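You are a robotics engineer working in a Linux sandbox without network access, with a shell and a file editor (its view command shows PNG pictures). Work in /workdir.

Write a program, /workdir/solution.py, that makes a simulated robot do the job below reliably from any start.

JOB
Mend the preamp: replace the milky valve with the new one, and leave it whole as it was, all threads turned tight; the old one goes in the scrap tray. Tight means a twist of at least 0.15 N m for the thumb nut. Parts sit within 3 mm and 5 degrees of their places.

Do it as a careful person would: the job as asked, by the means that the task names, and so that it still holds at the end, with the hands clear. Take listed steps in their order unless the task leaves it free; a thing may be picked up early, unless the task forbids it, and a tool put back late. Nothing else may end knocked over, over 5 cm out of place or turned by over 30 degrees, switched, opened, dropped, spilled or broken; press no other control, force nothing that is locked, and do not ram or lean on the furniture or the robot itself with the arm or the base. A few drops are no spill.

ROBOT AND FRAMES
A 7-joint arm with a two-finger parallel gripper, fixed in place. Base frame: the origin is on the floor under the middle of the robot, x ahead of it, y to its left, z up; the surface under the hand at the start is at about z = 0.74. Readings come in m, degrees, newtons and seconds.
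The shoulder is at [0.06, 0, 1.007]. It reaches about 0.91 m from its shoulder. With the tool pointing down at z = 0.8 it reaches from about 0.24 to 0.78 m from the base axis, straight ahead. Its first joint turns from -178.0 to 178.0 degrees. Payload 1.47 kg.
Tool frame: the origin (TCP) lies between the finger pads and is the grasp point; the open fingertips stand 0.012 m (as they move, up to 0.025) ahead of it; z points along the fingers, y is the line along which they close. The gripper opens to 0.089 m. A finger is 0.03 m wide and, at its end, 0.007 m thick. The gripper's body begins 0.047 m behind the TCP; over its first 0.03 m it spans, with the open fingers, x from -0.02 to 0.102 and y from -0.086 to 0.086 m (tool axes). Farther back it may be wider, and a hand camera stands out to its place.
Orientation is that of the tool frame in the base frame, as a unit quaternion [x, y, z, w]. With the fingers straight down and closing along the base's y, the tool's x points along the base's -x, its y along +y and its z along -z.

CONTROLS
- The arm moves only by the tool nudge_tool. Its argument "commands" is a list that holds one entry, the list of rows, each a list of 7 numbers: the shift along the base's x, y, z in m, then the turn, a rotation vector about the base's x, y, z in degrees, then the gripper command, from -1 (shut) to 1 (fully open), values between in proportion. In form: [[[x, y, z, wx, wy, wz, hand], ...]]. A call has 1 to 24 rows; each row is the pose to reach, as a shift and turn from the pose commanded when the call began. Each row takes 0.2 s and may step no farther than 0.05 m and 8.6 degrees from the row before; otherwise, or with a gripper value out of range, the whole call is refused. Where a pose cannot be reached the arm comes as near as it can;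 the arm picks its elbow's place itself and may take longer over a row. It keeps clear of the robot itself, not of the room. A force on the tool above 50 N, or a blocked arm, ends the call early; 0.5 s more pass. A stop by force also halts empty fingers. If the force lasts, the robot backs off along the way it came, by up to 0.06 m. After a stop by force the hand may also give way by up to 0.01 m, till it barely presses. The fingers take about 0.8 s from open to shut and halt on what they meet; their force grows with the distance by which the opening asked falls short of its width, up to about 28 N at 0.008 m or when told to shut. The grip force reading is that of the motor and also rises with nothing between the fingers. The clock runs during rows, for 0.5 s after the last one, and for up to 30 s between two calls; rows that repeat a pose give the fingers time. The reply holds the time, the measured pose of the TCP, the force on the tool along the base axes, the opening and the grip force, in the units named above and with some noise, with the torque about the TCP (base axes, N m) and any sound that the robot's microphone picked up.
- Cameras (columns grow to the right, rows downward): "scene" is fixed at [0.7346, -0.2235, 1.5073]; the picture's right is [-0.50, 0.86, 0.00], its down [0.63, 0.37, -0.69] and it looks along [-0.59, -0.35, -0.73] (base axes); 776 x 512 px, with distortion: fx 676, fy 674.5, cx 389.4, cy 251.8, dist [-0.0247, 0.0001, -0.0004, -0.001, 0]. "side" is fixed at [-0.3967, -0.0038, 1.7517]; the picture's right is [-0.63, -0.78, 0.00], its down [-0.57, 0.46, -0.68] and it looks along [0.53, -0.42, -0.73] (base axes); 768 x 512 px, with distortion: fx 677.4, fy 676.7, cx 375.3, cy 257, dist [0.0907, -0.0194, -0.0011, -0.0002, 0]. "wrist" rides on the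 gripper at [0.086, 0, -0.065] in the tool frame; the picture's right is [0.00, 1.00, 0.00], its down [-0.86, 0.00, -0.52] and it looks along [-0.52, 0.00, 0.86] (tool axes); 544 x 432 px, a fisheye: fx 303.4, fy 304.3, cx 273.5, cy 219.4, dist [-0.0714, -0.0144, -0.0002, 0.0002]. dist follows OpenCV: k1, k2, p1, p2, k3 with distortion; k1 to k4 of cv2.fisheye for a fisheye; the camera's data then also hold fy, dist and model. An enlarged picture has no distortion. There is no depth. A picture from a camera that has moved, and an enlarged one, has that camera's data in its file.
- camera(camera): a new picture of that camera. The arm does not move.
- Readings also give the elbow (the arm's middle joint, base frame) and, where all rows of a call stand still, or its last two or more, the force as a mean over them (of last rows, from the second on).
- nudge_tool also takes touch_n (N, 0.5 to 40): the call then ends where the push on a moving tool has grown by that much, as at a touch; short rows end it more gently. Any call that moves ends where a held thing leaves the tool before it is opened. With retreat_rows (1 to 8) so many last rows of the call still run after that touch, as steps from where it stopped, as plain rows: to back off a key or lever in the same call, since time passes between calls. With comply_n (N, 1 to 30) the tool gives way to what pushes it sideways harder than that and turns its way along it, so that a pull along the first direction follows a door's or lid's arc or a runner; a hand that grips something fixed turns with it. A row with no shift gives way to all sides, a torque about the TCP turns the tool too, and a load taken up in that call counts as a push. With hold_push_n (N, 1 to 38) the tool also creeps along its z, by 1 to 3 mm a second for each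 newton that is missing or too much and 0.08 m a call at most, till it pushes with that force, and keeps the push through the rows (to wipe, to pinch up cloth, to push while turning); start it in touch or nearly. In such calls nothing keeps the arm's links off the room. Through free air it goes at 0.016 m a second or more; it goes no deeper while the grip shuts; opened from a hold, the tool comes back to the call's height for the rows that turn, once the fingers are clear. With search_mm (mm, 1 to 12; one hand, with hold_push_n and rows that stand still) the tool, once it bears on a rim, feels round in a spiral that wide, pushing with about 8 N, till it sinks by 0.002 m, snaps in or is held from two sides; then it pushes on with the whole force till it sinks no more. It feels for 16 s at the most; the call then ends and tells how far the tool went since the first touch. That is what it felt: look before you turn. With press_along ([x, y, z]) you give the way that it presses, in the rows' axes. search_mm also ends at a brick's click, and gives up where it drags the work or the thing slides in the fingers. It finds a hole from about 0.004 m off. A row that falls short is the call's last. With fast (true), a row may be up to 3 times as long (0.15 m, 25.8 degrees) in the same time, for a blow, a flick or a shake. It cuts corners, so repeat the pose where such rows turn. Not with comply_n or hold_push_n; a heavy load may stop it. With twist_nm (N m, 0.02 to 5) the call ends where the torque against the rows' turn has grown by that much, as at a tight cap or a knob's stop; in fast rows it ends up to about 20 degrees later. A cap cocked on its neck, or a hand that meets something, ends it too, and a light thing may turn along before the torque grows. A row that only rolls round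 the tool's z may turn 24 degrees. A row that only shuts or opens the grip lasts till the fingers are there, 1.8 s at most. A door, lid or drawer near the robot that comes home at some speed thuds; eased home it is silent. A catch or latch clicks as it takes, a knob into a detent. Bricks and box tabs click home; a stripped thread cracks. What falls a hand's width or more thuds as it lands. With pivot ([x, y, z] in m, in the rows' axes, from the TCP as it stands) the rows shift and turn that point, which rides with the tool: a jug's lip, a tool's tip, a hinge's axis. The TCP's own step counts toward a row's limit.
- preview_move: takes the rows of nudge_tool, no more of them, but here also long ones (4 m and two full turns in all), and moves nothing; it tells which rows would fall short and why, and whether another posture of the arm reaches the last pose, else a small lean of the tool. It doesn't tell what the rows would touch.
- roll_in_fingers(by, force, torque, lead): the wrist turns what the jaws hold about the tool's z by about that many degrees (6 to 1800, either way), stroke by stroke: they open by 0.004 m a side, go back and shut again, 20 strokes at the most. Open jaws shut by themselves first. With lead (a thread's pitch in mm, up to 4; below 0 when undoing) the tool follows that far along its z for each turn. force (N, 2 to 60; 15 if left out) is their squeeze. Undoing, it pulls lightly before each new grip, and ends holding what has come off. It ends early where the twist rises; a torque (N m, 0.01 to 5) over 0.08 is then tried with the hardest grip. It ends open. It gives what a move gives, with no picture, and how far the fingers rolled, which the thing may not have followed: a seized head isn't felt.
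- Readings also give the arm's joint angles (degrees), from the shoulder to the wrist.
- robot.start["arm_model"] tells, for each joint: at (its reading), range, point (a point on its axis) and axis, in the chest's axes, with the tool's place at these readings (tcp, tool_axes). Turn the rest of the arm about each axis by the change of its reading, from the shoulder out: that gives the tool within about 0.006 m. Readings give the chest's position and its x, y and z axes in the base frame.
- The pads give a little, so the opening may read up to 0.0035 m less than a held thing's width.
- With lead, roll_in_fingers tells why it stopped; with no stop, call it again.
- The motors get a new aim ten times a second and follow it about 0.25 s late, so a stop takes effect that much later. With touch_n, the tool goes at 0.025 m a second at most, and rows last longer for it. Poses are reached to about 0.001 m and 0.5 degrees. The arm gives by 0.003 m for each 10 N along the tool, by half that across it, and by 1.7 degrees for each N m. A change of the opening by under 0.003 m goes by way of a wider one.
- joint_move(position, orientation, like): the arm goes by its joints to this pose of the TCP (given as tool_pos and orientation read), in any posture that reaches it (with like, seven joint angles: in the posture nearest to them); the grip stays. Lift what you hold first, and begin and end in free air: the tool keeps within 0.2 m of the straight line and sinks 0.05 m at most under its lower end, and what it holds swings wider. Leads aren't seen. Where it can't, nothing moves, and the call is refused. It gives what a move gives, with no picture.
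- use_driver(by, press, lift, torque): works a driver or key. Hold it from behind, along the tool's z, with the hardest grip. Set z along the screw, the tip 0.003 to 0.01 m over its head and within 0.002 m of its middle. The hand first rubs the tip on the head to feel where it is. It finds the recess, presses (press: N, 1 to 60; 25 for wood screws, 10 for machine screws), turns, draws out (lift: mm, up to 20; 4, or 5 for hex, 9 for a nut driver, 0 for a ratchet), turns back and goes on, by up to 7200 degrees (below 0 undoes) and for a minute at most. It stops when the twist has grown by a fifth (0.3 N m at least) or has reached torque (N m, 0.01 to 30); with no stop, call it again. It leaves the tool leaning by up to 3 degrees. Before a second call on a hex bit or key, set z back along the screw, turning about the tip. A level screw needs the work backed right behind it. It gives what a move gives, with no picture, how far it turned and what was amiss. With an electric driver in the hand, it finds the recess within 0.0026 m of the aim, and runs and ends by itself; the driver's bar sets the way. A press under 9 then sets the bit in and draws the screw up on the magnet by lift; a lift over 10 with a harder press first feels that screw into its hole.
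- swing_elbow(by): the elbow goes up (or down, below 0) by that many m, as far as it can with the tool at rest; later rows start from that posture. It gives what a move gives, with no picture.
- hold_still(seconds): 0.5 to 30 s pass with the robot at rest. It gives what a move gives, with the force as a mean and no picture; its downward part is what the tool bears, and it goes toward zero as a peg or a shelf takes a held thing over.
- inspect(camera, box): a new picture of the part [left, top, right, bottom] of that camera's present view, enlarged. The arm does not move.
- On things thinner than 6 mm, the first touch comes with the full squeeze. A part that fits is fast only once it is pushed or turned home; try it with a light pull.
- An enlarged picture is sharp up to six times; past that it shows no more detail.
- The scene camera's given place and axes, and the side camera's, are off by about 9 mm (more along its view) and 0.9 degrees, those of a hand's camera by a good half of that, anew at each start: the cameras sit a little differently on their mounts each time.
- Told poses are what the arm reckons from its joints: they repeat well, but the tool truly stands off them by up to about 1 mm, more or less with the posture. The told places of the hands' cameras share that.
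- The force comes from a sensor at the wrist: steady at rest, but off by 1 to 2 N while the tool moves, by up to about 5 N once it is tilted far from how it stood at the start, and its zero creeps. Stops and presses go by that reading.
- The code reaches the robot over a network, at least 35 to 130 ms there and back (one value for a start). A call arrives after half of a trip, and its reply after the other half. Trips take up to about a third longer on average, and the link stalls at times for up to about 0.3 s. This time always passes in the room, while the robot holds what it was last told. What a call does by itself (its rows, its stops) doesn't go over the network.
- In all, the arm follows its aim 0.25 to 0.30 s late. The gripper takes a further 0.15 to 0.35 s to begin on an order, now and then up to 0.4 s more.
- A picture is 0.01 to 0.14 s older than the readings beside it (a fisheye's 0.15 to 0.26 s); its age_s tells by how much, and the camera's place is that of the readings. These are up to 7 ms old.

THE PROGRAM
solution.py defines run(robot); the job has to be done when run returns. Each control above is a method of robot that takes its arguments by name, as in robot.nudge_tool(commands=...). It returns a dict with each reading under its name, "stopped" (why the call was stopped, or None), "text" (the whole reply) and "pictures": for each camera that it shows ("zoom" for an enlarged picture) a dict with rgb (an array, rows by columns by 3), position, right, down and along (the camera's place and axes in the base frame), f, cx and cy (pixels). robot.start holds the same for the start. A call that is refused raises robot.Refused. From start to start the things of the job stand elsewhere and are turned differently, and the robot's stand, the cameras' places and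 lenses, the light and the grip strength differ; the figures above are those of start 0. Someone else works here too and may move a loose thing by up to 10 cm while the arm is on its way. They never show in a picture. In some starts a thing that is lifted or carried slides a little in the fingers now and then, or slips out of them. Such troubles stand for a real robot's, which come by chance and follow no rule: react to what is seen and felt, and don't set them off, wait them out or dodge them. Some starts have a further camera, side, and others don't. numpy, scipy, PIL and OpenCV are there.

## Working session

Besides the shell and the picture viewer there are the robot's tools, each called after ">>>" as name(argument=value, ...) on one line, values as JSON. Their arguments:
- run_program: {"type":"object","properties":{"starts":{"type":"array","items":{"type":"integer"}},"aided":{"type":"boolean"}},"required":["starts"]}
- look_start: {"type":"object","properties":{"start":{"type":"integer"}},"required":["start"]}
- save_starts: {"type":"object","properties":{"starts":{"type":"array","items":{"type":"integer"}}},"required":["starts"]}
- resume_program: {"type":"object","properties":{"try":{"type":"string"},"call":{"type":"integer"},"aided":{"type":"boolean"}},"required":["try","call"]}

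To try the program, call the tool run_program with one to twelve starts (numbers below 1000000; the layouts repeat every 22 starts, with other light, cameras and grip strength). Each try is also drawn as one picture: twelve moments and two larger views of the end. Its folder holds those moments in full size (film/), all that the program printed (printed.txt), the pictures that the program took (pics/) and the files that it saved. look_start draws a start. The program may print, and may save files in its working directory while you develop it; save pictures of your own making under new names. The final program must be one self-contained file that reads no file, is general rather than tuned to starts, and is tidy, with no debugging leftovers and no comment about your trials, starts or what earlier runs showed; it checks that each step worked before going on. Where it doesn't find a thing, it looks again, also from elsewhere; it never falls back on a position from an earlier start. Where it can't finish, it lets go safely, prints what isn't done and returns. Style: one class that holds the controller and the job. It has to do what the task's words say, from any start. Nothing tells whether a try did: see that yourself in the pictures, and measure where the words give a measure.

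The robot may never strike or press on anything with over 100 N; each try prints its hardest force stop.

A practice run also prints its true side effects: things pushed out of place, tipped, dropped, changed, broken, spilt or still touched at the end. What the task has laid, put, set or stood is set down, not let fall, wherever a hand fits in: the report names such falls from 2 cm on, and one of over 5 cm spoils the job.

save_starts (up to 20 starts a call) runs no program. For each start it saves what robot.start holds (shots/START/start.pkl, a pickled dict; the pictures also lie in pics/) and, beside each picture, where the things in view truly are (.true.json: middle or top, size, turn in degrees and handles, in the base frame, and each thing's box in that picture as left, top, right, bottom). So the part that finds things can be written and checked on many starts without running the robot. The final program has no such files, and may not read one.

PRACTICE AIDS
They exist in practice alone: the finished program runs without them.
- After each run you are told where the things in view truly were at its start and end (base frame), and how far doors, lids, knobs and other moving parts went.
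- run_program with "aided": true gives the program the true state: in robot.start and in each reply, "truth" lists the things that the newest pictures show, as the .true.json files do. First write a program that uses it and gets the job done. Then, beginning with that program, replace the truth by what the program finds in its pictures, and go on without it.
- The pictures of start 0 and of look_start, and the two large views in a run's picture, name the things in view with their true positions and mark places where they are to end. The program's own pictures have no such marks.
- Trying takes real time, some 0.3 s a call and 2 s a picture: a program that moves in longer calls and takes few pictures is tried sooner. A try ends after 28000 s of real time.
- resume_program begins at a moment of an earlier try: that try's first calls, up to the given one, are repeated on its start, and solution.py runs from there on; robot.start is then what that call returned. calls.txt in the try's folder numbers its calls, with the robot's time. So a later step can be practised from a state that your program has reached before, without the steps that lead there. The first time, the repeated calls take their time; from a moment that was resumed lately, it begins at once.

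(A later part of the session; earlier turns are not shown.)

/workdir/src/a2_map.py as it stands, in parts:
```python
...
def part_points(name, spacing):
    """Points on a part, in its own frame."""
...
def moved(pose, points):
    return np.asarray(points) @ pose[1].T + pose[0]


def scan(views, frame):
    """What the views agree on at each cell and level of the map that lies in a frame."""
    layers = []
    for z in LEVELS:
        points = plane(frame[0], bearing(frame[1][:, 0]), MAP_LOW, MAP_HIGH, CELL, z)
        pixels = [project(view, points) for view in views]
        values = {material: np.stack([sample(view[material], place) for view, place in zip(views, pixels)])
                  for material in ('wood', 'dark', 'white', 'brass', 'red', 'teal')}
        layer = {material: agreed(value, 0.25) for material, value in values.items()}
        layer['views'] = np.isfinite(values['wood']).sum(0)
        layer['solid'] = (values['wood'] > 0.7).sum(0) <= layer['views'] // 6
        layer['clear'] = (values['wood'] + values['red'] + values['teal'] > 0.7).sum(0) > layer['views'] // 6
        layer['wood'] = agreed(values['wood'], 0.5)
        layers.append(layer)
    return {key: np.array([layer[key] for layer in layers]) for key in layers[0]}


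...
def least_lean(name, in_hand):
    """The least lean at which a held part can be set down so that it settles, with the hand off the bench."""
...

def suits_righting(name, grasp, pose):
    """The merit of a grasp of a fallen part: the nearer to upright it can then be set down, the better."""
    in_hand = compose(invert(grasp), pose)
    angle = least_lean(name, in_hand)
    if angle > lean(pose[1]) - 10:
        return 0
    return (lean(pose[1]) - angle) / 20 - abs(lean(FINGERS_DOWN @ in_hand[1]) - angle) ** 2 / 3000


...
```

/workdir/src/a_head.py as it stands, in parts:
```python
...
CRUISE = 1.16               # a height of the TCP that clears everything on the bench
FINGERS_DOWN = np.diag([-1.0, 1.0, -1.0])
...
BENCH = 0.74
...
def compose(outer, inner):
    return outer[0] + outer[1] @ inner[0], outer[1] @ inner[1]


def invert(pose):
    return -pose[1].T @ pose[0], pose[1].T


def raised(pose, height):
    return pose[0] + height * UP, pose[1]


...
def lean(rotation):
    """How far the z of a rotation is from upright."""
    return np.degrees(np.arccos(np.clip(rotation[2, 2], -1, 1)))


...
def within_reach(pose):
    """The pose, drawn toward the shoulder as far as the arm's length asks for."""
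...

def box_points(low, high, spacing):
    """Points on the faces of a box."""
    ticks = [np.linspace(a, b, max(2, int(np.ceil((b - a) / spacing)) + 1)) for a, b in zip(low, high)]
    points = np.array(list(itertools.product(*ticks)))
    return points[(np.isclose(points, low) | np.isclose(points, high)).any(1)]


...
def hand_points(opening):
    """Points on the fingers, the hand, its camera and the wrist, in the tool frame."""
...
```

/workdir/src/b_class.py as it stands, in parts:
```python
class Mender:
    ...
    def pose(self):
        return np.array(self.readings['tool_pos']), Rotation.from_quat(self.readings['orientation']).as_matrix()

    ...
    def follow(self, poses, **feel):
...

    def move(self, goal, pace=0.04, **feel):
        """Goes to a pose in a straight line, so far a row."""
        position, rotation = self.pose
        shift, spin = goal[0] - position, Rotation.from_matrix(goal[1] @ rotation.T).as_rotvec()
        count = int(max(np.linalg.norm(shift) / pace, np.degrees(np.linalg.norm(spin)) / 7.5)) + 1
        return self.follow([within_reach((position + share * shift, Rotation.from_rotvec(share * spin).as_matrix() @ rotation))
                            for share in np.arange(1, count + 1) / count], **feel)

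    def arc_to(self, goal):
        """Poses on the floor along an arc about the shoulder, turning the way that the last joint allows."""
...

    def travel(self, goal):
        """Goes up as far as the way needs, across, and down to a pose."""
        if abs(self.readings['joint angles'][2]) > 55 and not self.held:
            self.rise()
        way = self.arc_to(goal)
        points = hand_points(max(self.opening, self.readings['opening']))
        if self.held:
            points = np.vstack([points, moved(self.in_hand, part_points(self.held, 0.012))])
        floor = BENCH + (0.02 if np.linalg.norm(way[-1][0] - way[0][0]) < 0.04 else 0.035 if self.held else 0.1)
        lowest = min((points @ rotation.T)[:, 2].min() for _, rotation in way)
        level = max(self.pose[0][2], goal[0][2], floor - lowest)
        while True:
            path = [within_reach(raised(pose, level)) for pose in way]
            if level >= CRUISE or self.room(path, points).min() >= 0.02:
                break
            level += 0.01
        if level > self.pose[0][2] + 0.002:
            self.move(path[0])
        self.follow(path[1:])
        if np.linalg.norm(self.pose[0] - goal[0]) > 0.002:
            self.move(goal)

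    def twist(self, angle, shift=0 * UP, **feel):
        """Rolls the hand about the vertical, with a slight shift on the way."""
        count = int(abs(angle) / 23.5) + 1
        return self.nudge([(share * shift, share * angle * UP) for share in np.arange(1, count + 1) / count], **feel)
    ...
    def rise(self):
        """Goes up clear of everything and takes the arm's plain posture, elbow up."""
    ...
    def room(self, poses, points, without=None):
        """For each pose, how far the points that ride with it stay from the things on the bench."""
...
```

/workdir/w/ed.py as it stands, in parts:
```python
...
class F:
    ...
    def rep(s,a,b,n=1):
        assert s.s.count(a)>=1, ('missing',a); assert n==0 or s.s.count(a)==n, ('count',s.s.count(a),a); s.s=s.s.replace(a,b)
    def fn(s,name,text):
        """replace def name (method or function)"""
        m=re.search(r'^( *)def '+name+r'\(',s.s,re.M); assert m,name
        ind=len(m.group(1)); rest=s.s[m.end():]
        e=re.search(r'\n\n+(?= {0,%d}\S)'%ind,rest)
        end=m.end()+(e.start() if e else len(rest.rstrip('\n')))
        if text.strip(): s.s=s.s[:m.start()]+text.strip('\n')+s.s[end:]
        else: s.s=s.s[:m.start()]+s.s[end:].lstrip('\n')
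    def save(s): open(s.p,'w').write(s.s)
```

```bash
cd /workdir && cat src/z_dev.py src/y_drop.py; cat w/ed.py w/res.py w/sum.sh w/st.py; ls
```

```text
# ---------------------------------------------------------------- development only
import pickle, time, traceback, functools
np.set_printoptions(suppress=True, linewidth=250, precision=4)
LOG = open('log.txt', 'w', buffering=1)
TRUE_NAME = {'old valve': 'milky valve', 'good valve': 'valve', 'guard': 'valve guard', 'tray': 'scrap tray', 'left nut': 'thumb nut', 'right nut': 'thumb nut'}
CENTRE = {'guard': -0.0245, 'left nut': -0.008, 'right nut': -0.008, 'tray': 0.014}
DEV = None
def log(*a): print(f"{DEV.readings.get('clock', 0):6.1f}", '  ' * DEV.depth, *a, file=LOG)
def mm(v): return '(' + ','.join(f'{x * 1e3:.1f}' for x in v) + ')'

class Spy:
    def __init__(s, robot): s.r = robot; s.start = robot.start; s.Refused = robot.Refused; s.truth = robot.start.get('truth', []); s.n = 0
    def __getattr__(s, name):
        def call(**kw):
            o = getattr(s.r, name)(**kw); s.n += 1
            if 'truth' in o: s.truth = o['truth']
            extra = [l for l in o['text'].split('\n') if l and not l.startswith(('clock', 'tool_pos', 'orient', 'ft_f', 'mean f', 'moment', 'opening', 'grip_f', 'joint', 'elbow', 'chest'))]
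            if name not in ('camera', 'inspect') and (extra or o['stopped']): log('!', s.n, {k: v for k, v in kw.items() if k.endswith(('_n', '_nm', '_mm'))}, 'z', o['tool_pos'][2], 'F', o['ft_force'], ' | '.join(extra)[:260])
            return o
        return call

class Dev(Mender):
    depth = 0; shots = 0
    def err(s, name, pose):
        if pose is None: return 'None'
        c = moved(pose, CENTRE.get(name, 0.0425) * UP); loc = moved(invert(s.preamp), c)
        ts = [t for t in s.robot.truth if t['name'] == TRUE_NAME.get(name, name) and 'centre' in t]
        o = f'at {mm(loc)} lean {lean(pose[1]):.1f}'
        if ts:
            t = min(ts, key=lambda t: np.linalg.norm(c - t['centre']))
            o += f" err {mm(c - t['centre'])} tilt {t['tilt']} yaw {wrap(bearing(pose[1][:, 0]) + 90 * ('valve' in name) - t['yaw']):.0f}"
        return o
    def look(s, *a, **k):
        v = Mender.look(s, *a, **k); s.shots += 1; v['n'] = s.shots
        if SAVE: pickle.dump(({k: x for k, x in v.items() if k in ('rgb', 'position', 'axes', 'f', 'fy', 'cx', 'cy', 'dist', 'model', 'bench')} | {'hidden': np.isnan(v['wood'])}, {k: x for k, x in s.readings.items() if k != 'pictures'}, s.robot.truth, s.preamp), open(f'v{s.shots:03d}.pkl', 'wb'))
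        return v
    def make_chart(s, views):
        Mender.make_chart(s, views)
        for n, p in s.loose.items(): log('chart', n, s.err(n, p))
        log('preamp', s.err('guard', s.seat('guard')), 'mount', mm(s.mount[0]))
        im = cv2.applyColorMap(np.clip((s.chart[1] - BENCH) / 0.29 * 255, 0, 255).astype(np.uint8), cv2.COLORMAP_TURBO); im[(s.chart[1] == BENCH) & ~s.chart[2]] = 128
        cv2.imwrite(f'map{s.shots:03d}.png', im[::-1])
    def fit_preamp(s, views, *a, **k):
        p, q = Mender.fit_preamp(s, views, *a, **k); log(f"fit_preamp v{views[-1]['n']} q{q:.2f} stray {s.strays(p) * 1e3:.1f}"); return p, q
    def locate(s, name, *a, **k):
        p = Mender.locate(s, name, *a, **k); log('located', name, s.err(name, p)); return p
    def check_hand(s):
        before = s.in_hand; v = Mender.check_hand(s)
        log('in hand', s.held, 'change', mm(s.in_hand[0] - before[0]), s.err(s.held, compose(s.pose, s.in_hand))); return v
    def lower(s, target, force):
        g = Mender.lower(s, target, force); log(f'lower gap {g * 1e3:.1f} push {s.push:.1f}'); return g
    def choose_grasp(s, name, pose, *a):
        g = Mender.choose_grasp(s, name, pose, *a)
        log(f'grasp {name} h {wrap(heading_of(g[1]) - bearing(s.preamp[1][:, 0])):.0f} lean {lean(g[1] @ FINGERS_DOWN):.0f} room {s.room_for_hand([g], name)[0] * 1e3:.0f} arm', np.round(arm_posture(*g), 2)); return g
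    def choose_way_into(s, *a):
        p = Mender.choose_way_into(s, *a); g = s.swing(p)
        log(f'way lean {lean(p[0][1]):.0f} dome {wrap(bearing(p[0][1][:, 2]) - bearing(s.preamp[1][:, 0])):.0f} h {wrap(heading_of(g[0][1]) - bearing(s.preamp[1][:, 0])):.0f} tilt {tilt_of(g[0]):.0f} room', s.room_for_hand(g[::11], s.held, 'tray'), np.round(arm_posture(*g[0]), 2)); return p
    def let_go(s, *a):
        log('let go at', s.pose[0], 'F', s.readings['ft_force'], 'grip', s.readings['grip_force'], s.readings['opening']); Mender.let_go(s, *a)
    def free_place(s, *a):
        p = Mender.free_place(s, *a); g = s.tool_for(p)
        log(f'place {s.held} {mm(moved(invert(s.preamp), p[0]))} h {wrap(heading_of(g[1]) - bearing(s.preamp[1][:, 0])):.0f} room {s.room_for_hand([g], s.held)[0] * 1e3:.0f} arm', np.round(arm_posture(*g), 2)); return p
    def twist(s, angle, *a, **k):
        r = Mender.twist(s, angle, *a, **k); s.moments.append(s.readings['moment'][2])
        if a: log(f"twist {angle:.0f} z {s.pose[0][2]:.4f} F {s.readings['ft_force']} push {s.push} M {s.readings['moment'][2]} j {s.readings['joint angles'][2]} {s.roll}")
        return r
    def draw_up(s, steps, limit):
        z = s.pose[0][2]; r = Mender.draw_up(s, steps, limit); log('draw_up', r, f'{(s.pose[0][2] - z) * 1e3:.1f}', s.pushes[-len(steps) - (not r):]); return r
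    pushes = []
    def nudge(s, rows, **k):
        r = Mender.nudge(s, rows, **k); s.pushes.append(s.push); return r
    def tighten(s, name, h):
        s.moments = []; t = Mender.tighten(s, name, h); log(f'tighten {t:.3f} grip', s.readings['grip_force'], s.moments); return t
    moments = []
    def attempt(s, step, *a, **k):
        @functools.wraps(step)
        def go(*a):
            log('==', step.__name__, *a, 'call', s.robot.n)
            pickle.dump({k: v for k, v in s.__dict__.items() if k not in ('robot', 'fields')}, open(f'state{s.robot.n}.pkl', 'wb'))
            try: step(*a)
            except Exception as e: log('SETBACK', repr(e), [f.name for f in traceback.extract_tb(e.__traceback__)][1:], 'call', s.robot.n, 'view', s.shots); raise
        if step == s.move: return Mender.attempt(s, step, *a, **k)
        return Mender.attempt(s, go, *a, **k) if s.readings['clock'] < LIMIT or step == s.stand_clear else False
_fit_part, _with_stripe = fit_part, with_stripe
def fit_part(views, name, pose, *a):
    p, q = _fit_part(views, name, pose, *a); log(f"fit {name} v{views[-1]['n']} q{q:.2f} moved {mm(p[0] - pose[0])}")
    if SAVE: pickle.dump((name, [v['n'] for v in views], pose, a, p, q), open(f"f{views[-1]['n']:03d}_{name.replace(' ', '')}.pkl", 'wb'))
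    return p, q
def with_stripe(views, pose):
    p = _with_stripe(views, pose); log(f"stripe v{views[-1]['n']}", p and f'turn {wrap(bearing(p[1][:, 0]) - bearing(pose[1][:, 0])):.0f} ' + DEV.err('new valve', p)); return p

_stripe_angle, _stripe_error = stripe_angle, stripe_error
def stripe_angle(view, pose):
    a = _stripe_angle(view, pose); log(f"stripe_angle v{view['n']}", a is not None and f'{a:.1f} ' + DEV.err('new valve', turned(pose, a))); return a
def stripe_error(view, pose):
    a = _stripe_error(view, pose); log(f"stripe_error v{view['n']}", a, DEV.err('new valve', pose)); return a
SAVE, LIMIT = True, 1400
MOST_SETBACKS = 4
def run(robot):
    global DEV
    t = time.time()
    if STATE:
        import base64, zlib
        DEV = Dev.__new__(Dev); DEV.__dict__.update(pickle.loads(zlib.decompress(base64.b64decode(STATE[1])))); DEV.robot = Spy(robot); DEV.fields = {}; DEV.__dict__.setdefault('sounds', []); DEV.robot.n = STATE[0]
    else: DEV = Dev(Spy(robot))
    try: DEV.run()
    except Exception as e: log(traceback.format_exc()); print('CRASH', repr(e), traceback.extract_tb(e.__traceback__)[-1].name)
    print('clock', DEV.readings['clock'], 'real', round(time.time() - t), 'looks', DEV.shots)
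STATE = None

# ---- injected drops (development only)
DROP_P = {'left nut': .5, 'right nut': .5, 'guard': .6, 'old valve': .7, 'new valve': .7}
def _travel(s, goal):
    if not hasattr(s, 'rng'): s.rng = np.random.default_rng(int(abs(s.robot.start['tool_pos'][0] * 1e4 + s.robot.start['pictures']['wrist']['rgb'].sum())) + DROP_SEED); s.tried = set()
    key = s.held, 'new valve' in s.done
    s.drop_in = None
    if s.held and key not in s.tried:
        s.tried.add(key)
        if s.rng.random() < DROP_P[s.held]: s.drop_in = int(s.rng.integers(1, 15))
    try: Mender.travel(s, goal)
    finally:
        if s.drop_in is not None: s.tried.discard(key)
        s.drop_in = None
_nudge = Dev.nudge
def _drop_nudge(s, rows, **k):
    if s.held and getattr(s, 'drop_in', None) is not None:
        if s.drop_in < len(rows):
            n, s.drop_in = s.drop_in, None; name = s.held
            at = moved(invert(s.preamp), compose((s.pose[0] + rows[n][0], s.pose[1]), s.in_hand)[0])
            rows = (rows + 3 * rows[-1:])[:n + 3]; hand = 2 * (width_of(name) + 0.016) / FULL_OPENING - 1
            s.robot.nudge_tool(commands=[[[float(v) for v in (*a, *b, -1 if i < n else hand)] for i, (a, b) in enumerate(rows)]])
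            s.robot.hold_still(seconds=2); s.readings = s.robot.camera(camera='scene'); s.dropped = name, at
            s.shift(0); raise RuntimeError('caught again')
        s.drop_in -= len(rows)
    return _nudge(s, rows, **k)
_chart = Dev.make_chart
def _drop_chart(s, views):
    if getattr(s, 'dropped', None):
        name, at = s.dropped; s.dropped = None
        tn = TRUE_NAME.get(name, name); keep = s.robot.truth; found = {}
        for t in s.all_truth:
            if t['name'] == tn and 'centre' in t: found[tuple(np.round(t['centre'], 2))] = f"{mm(moved(invert(s.preamp), t['centre']))} tilt {t['tilt']}"
        log('DROP', name, 'from', mm(at), '->', *found.values())
    _chart(s, views)
_look = Dev.look
def _drop_look(s, *a, **k):
    v = _look(s, *a, **k); s.truths = (getattr(s, 'truths', []) + [s.robot.truth])[-9:]; s.all_truth = sum(s.truths, []); return v
Dev.travel, Dev.nudge, Dev.make_chart, Dev.look = _travel, _drop_nudge, _drop_chart, _drop_look
DROP_SEED = 0
LIMIT, MOST_SETBACKS = 2000, 10
import re
class F:
    def __init__(s,p): s.p='/workdir/src/'+p; s.s=open(s.p).read()
    def rep(s,a,b,n=1):
        assert s.s.count(a)>=1, ('missing',a); assert n==0 or s.s.count(a)==n, ('count',s.s.count(a),a); s.s=s.s.replace(a,b)
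    def fn(s,name,text):
        """replace def name (method or function)"""
        m=re.search(r'^( *)def '+name+r'\(',s.s,re.M); assert m,name
        ind=len(m.group(1)); rest=s.s[m.end():]
        e=re.search(r'\n\n+(?= {0,%d}\S)'%ind,rest)
        end=m.end()+(e.start() if e else len(rest.rstrip('\n')))
        if text.strip(): s.s=s.s[:m.start()]+text.strip('\n')+s.s[end:]
        else: s.s=s.s[:m.start()]+s.s[end:].lstrip('\n')
    def save(s): open(s.p,'w').write(s.s)
import sys,base64,zlib
n=int(sys.argv[2]); b=base64.b64encode(zlib.compress(open(f'/workdir/runs/{sys.argv[1]}/state{n}.pkl','rb').read())).decode()
open('/workdir/solution.py','a').write(f'\nSTATE = ({n}, "{b}")\n')
#!/bin/bash
# summary of a batch: sum.sh 018
for d in $(ls -d /workdir/runs/$1_start* | sort -V); do echo "## $(basename $d) $(tail -2 $d/printed.txt | tr '\n' ' ' | cut -c1-150)"; grep -E 'DROP|SETBACK|tighten |search_mm|Traceback|crack|thud|left the|shatter' $d/log.txt | sed -e "s/RuntimeError//; s/'require'//" | cut -c1-${2:-210}; done
import sys,pickle,numpy as np
exec(open('/workdir/src/a_head.py').read()+open('/workdir/src/a2_map.py').read()+open('/workdir/src/b_class.py').read())
np.set_printoptions(suppress=True,linewidth=200,precision=4)
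def state(run,n):
    m=Mender.__new__(Mender); m.__dict__.update(pickle.load(open(f'/workdir/runs/{run}/state{n}.pkl','rb'))); m.fields={}; return m
def draw(m,name,poses,out='/tmp/a.png',box=None,sc=6,pts=None):
    frame,heights,bare=m.chart; h=heights.copy()
    for n,p in m.parts().items():
        if n==name: continue
        q=moved(p,part_points(n,.0025)); np.maximum.at(h,cells(frame,q),q[:,2])
    im=cv2.applyColorMap(np.clip((h-BENCH)/.2*255,0,255).astype(np.uint8),cv2.COLORMAP_TURBO); im[(h==BENCH)&~bare]=90
    im=cv2.resize(im,None,fx=sc,fy=sc,interpolation=cv2.INTER_NEAREST)
    def P(q): l=(moved(invert(frame),q)[:,:2]-MAP_LOW)/CELL*sc+sc/2; return l.astype(int)
    if m.loose.get(name):
        for u in P(moved(m.loose[name],part_points(name,.004))): cv2.circle(im,tuple(map(int,u)),1,(255,255,255),-1)
    pts=hand_points(width_of(name)+.02) if pts is None else pts
    for g in poses:
        q=moved(g,pts); r=m.room([(np.zeros(3),np.eye(3))]*1,q[:1],name)
        rr=np.array([m.room([g],x[None],name)[0] for x in pts])
        for u,k,z in zip(P(q),rr,q[:,2]):
            if z<.8 or k<.004: cv2.circle(im,tuple(map(int,u)),2,(0,0,255) if k<.004 else (0,255,0),-1)
    if box: a=((np.array(box).reshape(2,2)-MAP_LOW)/CELL*sc).astype(int); im=im[a[0,1]:a[1,1],a[0,0]:a[1,0]]
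    cv2.imwrite(out,im[::-1])
from pm import mont
def view(run,n,bench=None):
    v,r,t,p=pickle.load(open(f'/workdir/runs/{run}/v{n:03d}.pkl','rb'))
    maps,b=colour_maps(v['rgb'],v['bench']); gains=np.exp([b[0],0,b[1]]).astype(np.float32)
    maps['balanced']=cv2.GaussianBlur(v['rgb'].astype(np.float32),(0,0),0.7)/gains
    for k,im in maps.items(): im[v['hidden']]=np.nan; v[k]=im
    v.update(readings=r,truth=t,preamp=p,n=n); return v
def tr(v,name): return [x for x in v['truth'] if x['name']==name and 'centre' in x]
__pycache__
d
mk.sh
pics
runs
shots
solution.py
src
src_bak_1530
src_bak_1715
start0
w
```

```bash
cd /workdir && diff src_bak_1715/a2_map.py src/a2_map.py | grep '^<' | sed -n 1,120p; cat w/pm.py; cat /tmp/c1.py; ls runs | tail -40; ls w
```

```text
<         return cylinder_points(NUT_RADIUS, -NUT_HEIGHT, 0, spacing)
< def resting_poses(name):
<     """The ways in which a part can rest on a level surface at height zero."""
<     turns = [turn('z', yaw) for yaw in range(0, 360, 10)]
<     if name in NUTS:
<         return [(NUT_HEIGHT * UP, np.eye(3))]
<         return [((name == 'guard') * GUARD_HEIGHT * UP, rotation) for rotation in turns[:18]]
<     return [(0 * UP, np.eye(3))] + [(BASE_RADIUS * UP, rotation @ turn('y', LYING)) for rotation in turns]
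<         groups, outside = template(name, lean(pose[1]) > 45)
<         return inside * (1 - mean(groups[-1][0], outside)) ** 2 * (0.3 + 0.7 * mean('clear', outside))
<     poses = [raised(pose, support) for pose in resting_poses(name)]
< def lying_grasp(pose, along, half, pitch):
<     """A grasp over a lying valve, so far along it; the hand leans toward the dome unless half is 180."""
<     rotation = tool_down(bearing(pose[1][:, 2]) + half, pitch)
<     """The tool poses in which a resting part can be gripped."""
<     position, rotation = pose
<     headings = range(0, 360, 4)
<         return [(position + NUT_GRIP * UP, tool_down(heading)) for heading in headings]
<         return [(position + 0.004 * UP, tool_down(bearing(rotation[:, 0]) + half)) for half in (0, 180)]
<     if lean(rotation) < 45:
<         return [(moved(pose, VALVE_GRIP * UP), tool_down(bearing(rotation[:, 0]) + heading, pitch))
<                 for heading in headings for pitch in (0, -10, 10, -20, 20, -30, 30)]
<     return [lying_grasp(pose, along, half, pitch) for along in (0.052, 0.044, 0.06, 0.036, 0.028)
<             for half in (0, 180) for pitch in range(-20, 61, 10)]
< 
< def can_stand(in_hand):
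<     """Whether a valve that is held in this pose can be stood up with the hand clear of the bench."""
<     return lean(FINGERS_DOWN @ in_hand[1]) < 55 and moved(invert(in_hand), hand_points(0.05))[:, 2].min() > 0.01
< 
< def suits_standing(grasp, pose):
<     """The merit of a grasp of a lying valve: best by its glass, and leaning so that it can be stood up."""
<     merit = 1 - abs(lean(FINGERS_DOWN @ in_hand[1]) - 40) / 60 if can_stand(in_hand) else -tilt_of(grasp) / 60
<     return merit - abs(moved(invert(in_hand), PAD * UP)[2] - 0.05) / 0.04
<     """The pose in which a part of that rotation rests with its middle on a point."""
<     if 'valve' not in name:
<         return point + (NUT_HEIGHT if name in NUTS else GUARD_HEIGHT) * UP, rotation
<     if lean(rotation) < 45:
<         return point, rotation
<     return point + BASE_RADIUS * UP - rotation[:, 2] * [1, 1, 0] * VALVE_LENGTH / 2, rotation
import sys,pickle,numpy as np
from PIL import Image, ImageDraw
def mont(out, ims, names, cols=3, w=None):
    ims=[Image.fromarray(i) for i in ims]
    if w: ims=[i.resize((w,int(i.height*w/i.width)),Image.LANCZOS) for i in ims]
    W=max(i.width for i in ims);H=max(i.height for i in ims)
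    m=Image.new('RGB',(W*min(cols,len(ims)),H*((len(ims)+cols-1)//cols)))
    for k,i in enumerate(ims):
        m.paste(i,((k%cols)*W,(k//cols)*H)); ImageDraw.Draw(m).text(((k%cols)*W+3,(k//cols)*H+3),names[k],fill=(255,255,0))
    m.save(out); print(m.size)
if __name__=='__main__':
    fs=sys.argv[4:]
    mont(sys.argv[1],[pickle.load(open(f,'rb'))[0]['rgb'] for f in fs],['/'.join(f.split('/')[-2:]) for f in fs],int(sys.argv[2]),int(sys.argv[3]) or None)
# re-run every later survey of the logged runs through make_chart
import sys,glob,re,time; sys.path.insert(0,'/workdir/w')
from st import *
from multiprocessing import Pool
TN={'old valve':'milky valve','guard':'valve guard','tray':'scrap tray','left nut':'thumb nut','right nut':'thumb nut'}
def job(a):
    run,call,first,n=a
    m=state(run,call); m.clutter=state(run,first).chart[:2]
    try: V=[view(run,k) for k in range(n+1,n+10)]
    except Exception as e: return ''
    if m.held: m.release()
    m.mistakes=[]; t0=time.time(); m.make_chart(V); o=f'{run} c{call} v{n} {time.time()-t0:.0f}s '
    for name,p in m.loose.items():
        if name=='tray': continue
        T=list({tuple(t['centre']):t for v in V for t in tr(v,TN.get(name,name))}.values())
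        if p is None: o+=f'| {name} None '; continue
        c=middle_of(name,p)
        if not T: o+=f'| {name} unseen '; continue
        t=min(T,key=lambda t:np.linalg.norm(c-t['centre'])); e=np.linalg.norm(c-t['centre'])*1e3
        odd=abs(t['tilt']-lean(p[1]))>10 and 'nut' not in name or t['centre'][2]>.785
        if e>12 or odd: o+=f"| {name} e{e:.0f} lean {lean(p[1]):.0f}/{t['tilt']} z{c[2]:.3f}/{t['centre'][2]} "
    return o
J=[]
for d in sorted(glob.glob('/workdir/runs/02[023]_start*')+glob.glob('/workdir/runs/018_start1[178]')):
    L=open(d+'/log.txt').read(); run=d.split('/')[-1]
    first=int(re.search(r'== take_off_nut left nut call (\d+)',L).group(1)); seen_=set()
    for why,call,n in re.findall(r"SETBACK RuntimeError\('([^']*)'.* call (\d+) view (\d+)\n.*== recover",L):
        if ('slipped' in why or why not in seen_) and 'preamp' not in why: J.append((run,int(call),first,int(n)))
        seen_.add(why)
if len(sys.argv)>1: J=[j for j in J if any(a in j[0] for a in sys.argv[1:])]
with Pool(2) as p:
    for o in p.imap(job,J): print(o,flush=True)
018_start6
018_start9
019_start18
020_start11
020_start12
020_start13
020_start17
020_start2
020_start3
020_start5
020_start6
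020_start7
020_start8
021_start8
022_start14
022_start15
022_start16
022_start19
022_start20
022_start22
022_start23
022_start26
022_start31
022_start32
022_start40
022_start43
023_start44
023_start45
023_start46
023_start47
023_start48
023_start49
023_start50
023_start51
023_start52
023_start53
023_start54
023_start55
024_start52
025_start54
base.py
cal.pkl
collect.py
cs.py
dev.py
ds.py
ed.py
lay.py
m.png
m2.png
mont.py
pm.py
pr.sh
res.py
scenes0.png
scenes1.png
scenes2.png
scenes3.png
st.py
sum.sh
t1.py
t10.py
t11.py
t12.py
t2.py
t3.py
t4.py
t5.py
t6.py
t7.py
t8.py
t9.py
tru.py
v0.py
v1.py
```

View /workdir/start0/pics/000_scene.png

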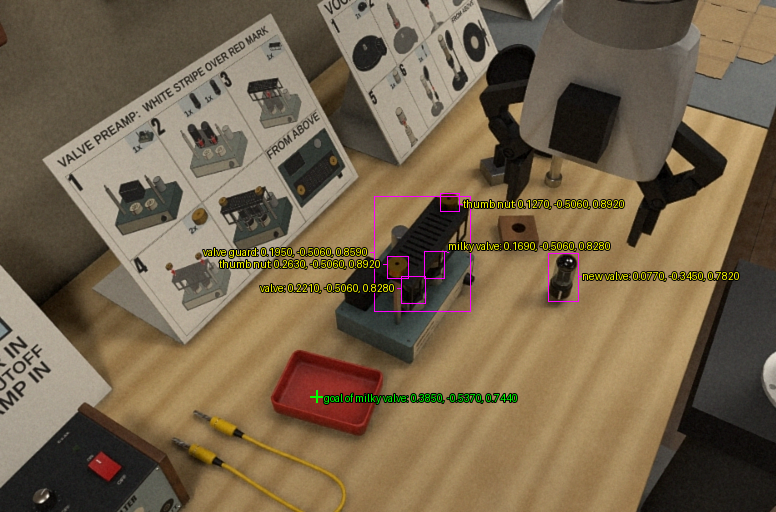

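```bash
cd /workdir && grep -h DROP runs/023_*/log.txt | cut -c1-170; ls runs/023_start47 | grep -v -E '^(v|f|state|map)[0-9]'; grep -il -E 'broke|shatter|crack' runs/0[12]*/*.txt | head; w/sum.sh 022 150 | grep -v tighten
```

```text
 279.4  DROP right nut from (52.0,-12.5,934.7) -> (-139.8,-121.5,748.0) tilt 0 (53.4,-19.8,890.0) tilt 7
 343.4  DROP guard from (-120.0,-240.0,824.0) -> (-119.0,-242.5,764.0) tilt 0
 514.0  DROP guard from (-119.4,-242.5,964.0) -> (-119.0,-241.5,764.0) tilt 0
 309.0  DROP guard from (-200.0,-200.0,824.0) -> (-198.6,-196.9,764.0) tilt 0
 443.2  DROP new valve from (143.5,-139.5,851.8) -> (160.6,-183.7,756.0) tilt 92
 182.8  DROP left nut from (-100.0,-180.0,791.0) -> (-102.7,-180.2,748.0) tilt 0 (68.2,-0.4,892.0) tilt 0
 385.9  DROP old valve from (-50.1,-9.7,911.7) -> (-77.3,-78.4,756.0) tilt 92
 534.7  DROP guard from (-223.9,-180.4,964.0) -> (-224.3,-183.2,764.0) tilt 0
 625.2  DROP left nut from (-103.4,-181.1,931.0) -> (-71.5,-202.8,748.0) tilt 0 (239.5,-140.2,748.0) tilt 0
 280.6  DROP right nut from (68.1,-0.6,934.5) -> (-160.5,-119.5,748.0) tilt 0 (147.0,53.9,748.0) tilt 180
 393.4  DROP old valve from (20.7,1.5,911.8) -> (24.0,-59.3,779.0) tilt 147
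 288.1  DROP right nut from (179.7,-99.9,898.9) -> (20.3,-159.9,748.0) tilt 0 (177.3,-98.9,748.0) tilt 0
 404.2  DROP old valve from (12.8,10.3,892.1) -> (23.3,57.1,800.0) tilt 94
 285.6  DROP right nut from (260.0,-140.0,934.7) -> (-80.9,-140.0,748.0) tilt 0 (411.7,-268.9,748.0) tilt 180
 422.7  DROP old valve from (15.5,2.2,912.1) -> (12.7,2.5,841.0) tilt 0
 184.3  DROP left nut from (-120.0,-140.0,934.4) -> (-125.9,-50.5,752.0) tilt 90 (67.8,0.6,892.0) tilt 0
 392.8  DROP old valve from (-19.6,11.2,912.1) -> (-57.6,152.5,756.0) tilt 92
 316.9  DROP guard from (-42.0,-228.6,968.2) -> (-29.0,-222.2,764.0) tilt 0
 400.8  DROP old valve from (-28.1,-5.0,911.5) -> (-430.9,-72.9,756.0) tilt 92
 185.8  DROP left nut from (-119.7,-120.5,898.9) -> (-146.4,-127.7,752.0) tilt 90 (67.5,-0.5,892.0) tilt 0
 399.0  DROP guard from (-40.0,-239.9,968.6) -> (-49.4,-311.7,24.0) tilt 180
 481.9  DROP old valve from (-30.4,24.1,892.2) -> (35.5,32.8,800.0) tilt 92
 386.8  DROP old valve from (-11.0,14.0,902.1) -> (-13.7,142.8,756.0) tilt 92
 187.7  DROP left nut from (-19.8,-159.7,863.2) -> (-19.9,-159.2,748.0) tilt 0 (69.3,0.6,892.0) tilt 0
 313.0  DROP right nut from (71.6,-36.6,935.1) -> (-19.9,-159.2,748.0) tilt 0 (-61.6,-113.2,752.0) tilt 90
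 377.5  DROP guard from (101.8,-177.6,969.2) -> (127.9,-189.7,764.0) tilt 0
 513.8  DROP new valve from (60.4,-4.0,915.0) -> (-99.0,-75.7,756.0) tilt 92
calls.txt
film
film.png
log.txt
pics
printed.txt
solution.py
## 022_start14 The preamp is mended. clock 696.4 real 1097 looks 62 
 550.5  SETBACK ('the right nut is not where it was thought to be') ['refit_nut', 'start_nut', 'pick_up', 'locate', 'locate', ] call 321 view 49
 386.8  ! 228 {'hold_push_n': 10, 'search_mm': 4} z 0.8566 F [0.5, 0.4, 0.5] the tool went since the first touch: [-0.002, -0.0009, -0.0112] | heard: 
 466.7  ! 286 {'hold_push_n': 10, 'search_mm': 4} z 0.855 F [0.1, 1.0, 1.2] the tool went since the first touch: [-0.001, -0.0002, -0.011] | heard: sn
 486.4  SETBACK ('the guard is not where it was thought to be') ['refit_guard', 'pick_up', 'locate', 'locate', ] call 300 view 48
 535.1  ! 334 {} z 0.968 F [0.0, 0.1, 0.2] stopped in row 5: the held thing left the tool; the commanded pose is now the measured one
 537.6  SETBACK ('the guard slipped out of the fingers') ['refit_guard', 'travel', 'move', 'follow', 'nudge', 'nudge'] call 334 view 60
 583.3  SETBACK ('there is no room to grip the guard') ['refit_guard', 'pick_up', 'choose_grasp', 'choose_grasp', ] call 363 view 70
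 623.8  SETBACK ('there is no room to grip the guard') ['refit_guard', 'pick_up', 'choose_grasp', 'choose_grasp', ] call 389 view 80
 568.0  SETBACK ('the right nut is not where it was thought to be') ['refit_nut', 'start_nut', 'pick_up', 'locate', 'locate', ] call 324 view 50
 608.9  SETBACK ('there is no room to grip the right nut') ['refit_nut', 'start_nut', 'pick_up', 'choose_grasp', 'choose_grasp', ] call 349 view 60
 651.1  SETBACK ('there is no room to grip the right nut') ['refit_nut', 'start_nut', 'pick_up', 'choose_grasp', 'choose_grasp', ] call 375 view 70
 692.9  SETBACK ('there is no room to grip the right nut') ['refit_nut', 'start_nut', 'pick_up', 'choose_grasp', 'choose_grasp', ] call 401 view 80
## 022_start19 The preamp is mended. clock 672.3 real 1103 looks 54 
## 022_start20 The preamp is mended. clock 648.7 real 1034 looks 49 
 392.9  ! 224 {'hold_push_n': 10, 'search_mm': 4} z 0.8559 F [-0.4, 0.6, 0.2] the tool went since the first touch: [-0.0005, 0.0016, -0.0125] | heard:
## 022_start22 The preamp is mended. clock 687.9 real 1102 looks 51 
## 022_start23 The preamp is mended. clock 725.5 real 1136 looks 61 
## 022_start26 The preamp is mended. clock 646.2 real 1023 looks 50 
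## 022_start31 The preamp is mended. clock 724.5 real 1148 looks 58 
 283.2  ! 147 {} z 0.9643 F [0.0, -0.3, 0.1] heard: thud | stopped in row 8: the held thing left the tool; the commanded pose is now the measured one
 286.3  SETBACK ('the guard slipped out of the fingers') ['take_off_guard', 'park', 'bring_down', 'travel', 'follow', 'nudge', 'nudge'] call 147 view 
 445.6  ! 242 {'hold_push_n': 10, 'search_mm': 4} z 0.8548 F [0.1, -0.6, 0.6] the tool went since the first touch: [-0.0006, 0.0, -0.0008] | heard: sn
## 022_start32 The preamp is mended. clock 802.0 real 1187 looks 78 
 395.4  SETBACK ('the new valve is not where it was thought to be') ['fit_new_valve', 'fetch_new_valve', 'examine', 'locate', 'locate', ] call 232 vie
 554.1  ! 339 {'hold_push_n': 10, 'search_mm': 4} z 0.8552 F [0.2, -1.5, 0.3] the tool went since the first touch: [-0.0018, -0.0001, -0.0118] | heard
## 022_start40 The preamp is mended. clock 708.0 real 1119 looks 54 
 380.9  ! 219 {} z 0.9435 F [0.3, 0.3, -0.2] heard: thud | stopped in row 5: the held thing left the tool; the commanded pose is now the measured one
 382.9  SETBACK ('the new valve slipped out of the fingers') ['fit_new_valve', 'insert_new_valve', 'travel', 'follow', 'nudge', 'nudge'] call 219 view
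 384.1  ! 221 {} z 1.1602 F [0.6, 0.6, -0.3] heard: thud
 433.7  SETBACK ('the new valve is not where it was thought to be') ['fit_new_valve', 'fetch_new_valve', 'examine', 'locate', 'locate', ] call 250 vie
 482.3  SETBACK ('the new valve is not where it was thought to be') ['fit_new_valve', 'fetch_new_valve', 'examine', 'locate', 'locate', ] call 280 vie
 530.2  SETBACK ('the new valve is not where it was thought to be') ['fit_new_valve', 'fetch_new_valve', 'examine', 'locate', 'locate', ] call 310 vie
```

```bash
cd /workdir && cp -r src src_bak_1810 && cat > /tmp/e1.py <<'EOF'
import sys; sys.path.insert(0,'/workdir/w')
from ed import F
a=F('a_head.py')
a.rep('''def box_points(low, high, spacing):''','''def straight_way(start, goal, pace):
    """The poses after start on the straight way to a goal, so far apart."""
    shift, spin = goal[0] - start[0], Rotation.from_matrix(goal[1] @ start[1].T).as_rotvec()
    count = int(max(np.linalg.norm(shift) / pace, np.degrees(np.linalg.norm(spin)) / 7.6)) + 1
    return [within_reach((start[0] + share * shift, Rotation.from_rotvec(share * spin).as_matrix() @ start[1]))
            for share in np.arange(1, count + 1) / count]


def box_points(low, high, spacing):''')
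a.save()
m=F('a2_map.py')
m.rep('''def scan(views, frame):''','''def apart(name, pose, other):
    """How far two poses put any point of a part from each other."""
    points = part_points(name, 0.02)
    return np.linalg.norm(moved(pose, points) - moved(other, points), axis=1).max()


def scan(views, frame):''')
m.fn('suits_righting','''def suits_righting(name, grasp, pose):
    """The merit of a grasp of a fallen part: the nearer to upright it can then be set down, the better."""
    in_hand = compose(invert(grasp), pose)
    angle = lean(pose[1]) > 10 and least_lean(name, in_hand)
    if angle > lean(pose[1]) - 10:
        return 0
    return (lean(pose[1]) - angle) / 20 - abs(lean(FINGERS_DOWN @ in_hand[1]) - angle) ** 2 / 3000
''')
m.save()
b=F('b_class.py')
b.fn('move','''    def move(self, goal, pace=0.04, **feel):
        """Goes to a pose in a straight line, so far a row."""
        return self.follow(straight_way(self.pose, goal, pace), **feel)
''')
b.fn('travel','''    def travel(self, goal):
        """Goes up as far as the way needs, across, and down to a pose. What it carries stays low where it can."""
        if abs(self.readings['joint angles'][2]) > 55 and not self.held:
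            self.rise()
        way = self.arc_to(goal)
        points = hand_points(max(self.opening, self.readings['opening']))
        if self.held:
            points = np.vstack([points, moved(self.in_hand, part_points(self.held, 0.012))])
        floor = BENCH + (0.02 if np.linalg.norm(way[-1][0] - way[0][0]) < 0.04 else 0.035 if self.held else 0.1)
        levels = np.array([floor - (points @ rotation[2]).min() for _, rotation in way])
        levels[[0, -1]] = np.maximum(levels[[0, -1]], (self.pose[0][2], goal[0][2]))
        while True:
            heights = ndimage.maximum_filter1d(levels, 3 if self.held else 2 * len(way))
            path = [within_reach(raised(pose, height)) for pose, height in zip(way, heights)]
            tight = (self.room([within_reach(raised(*pair)) for pair in zip(way, levels)] if self.held else path,
                               points) < 0.02) & (levels < CRUISE)
            if not tight.any():
                break
            levels = np.where(tight, (levels if self.held else heights) + 0.01, levels)
        if heights[0] > self.pose[0][2] + 0.002:
            self.move(path[0])
        self.follow([pose for start, end in zip(path, path[1:]) for pose in straight_way(start, end, 0.043)])
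        if np.linalg.norm(self.pose[0] - goal[0]) > 0.002:
            self.move(goal)
''')
b.save()
EOF
echo
```

```text
(no output)
```

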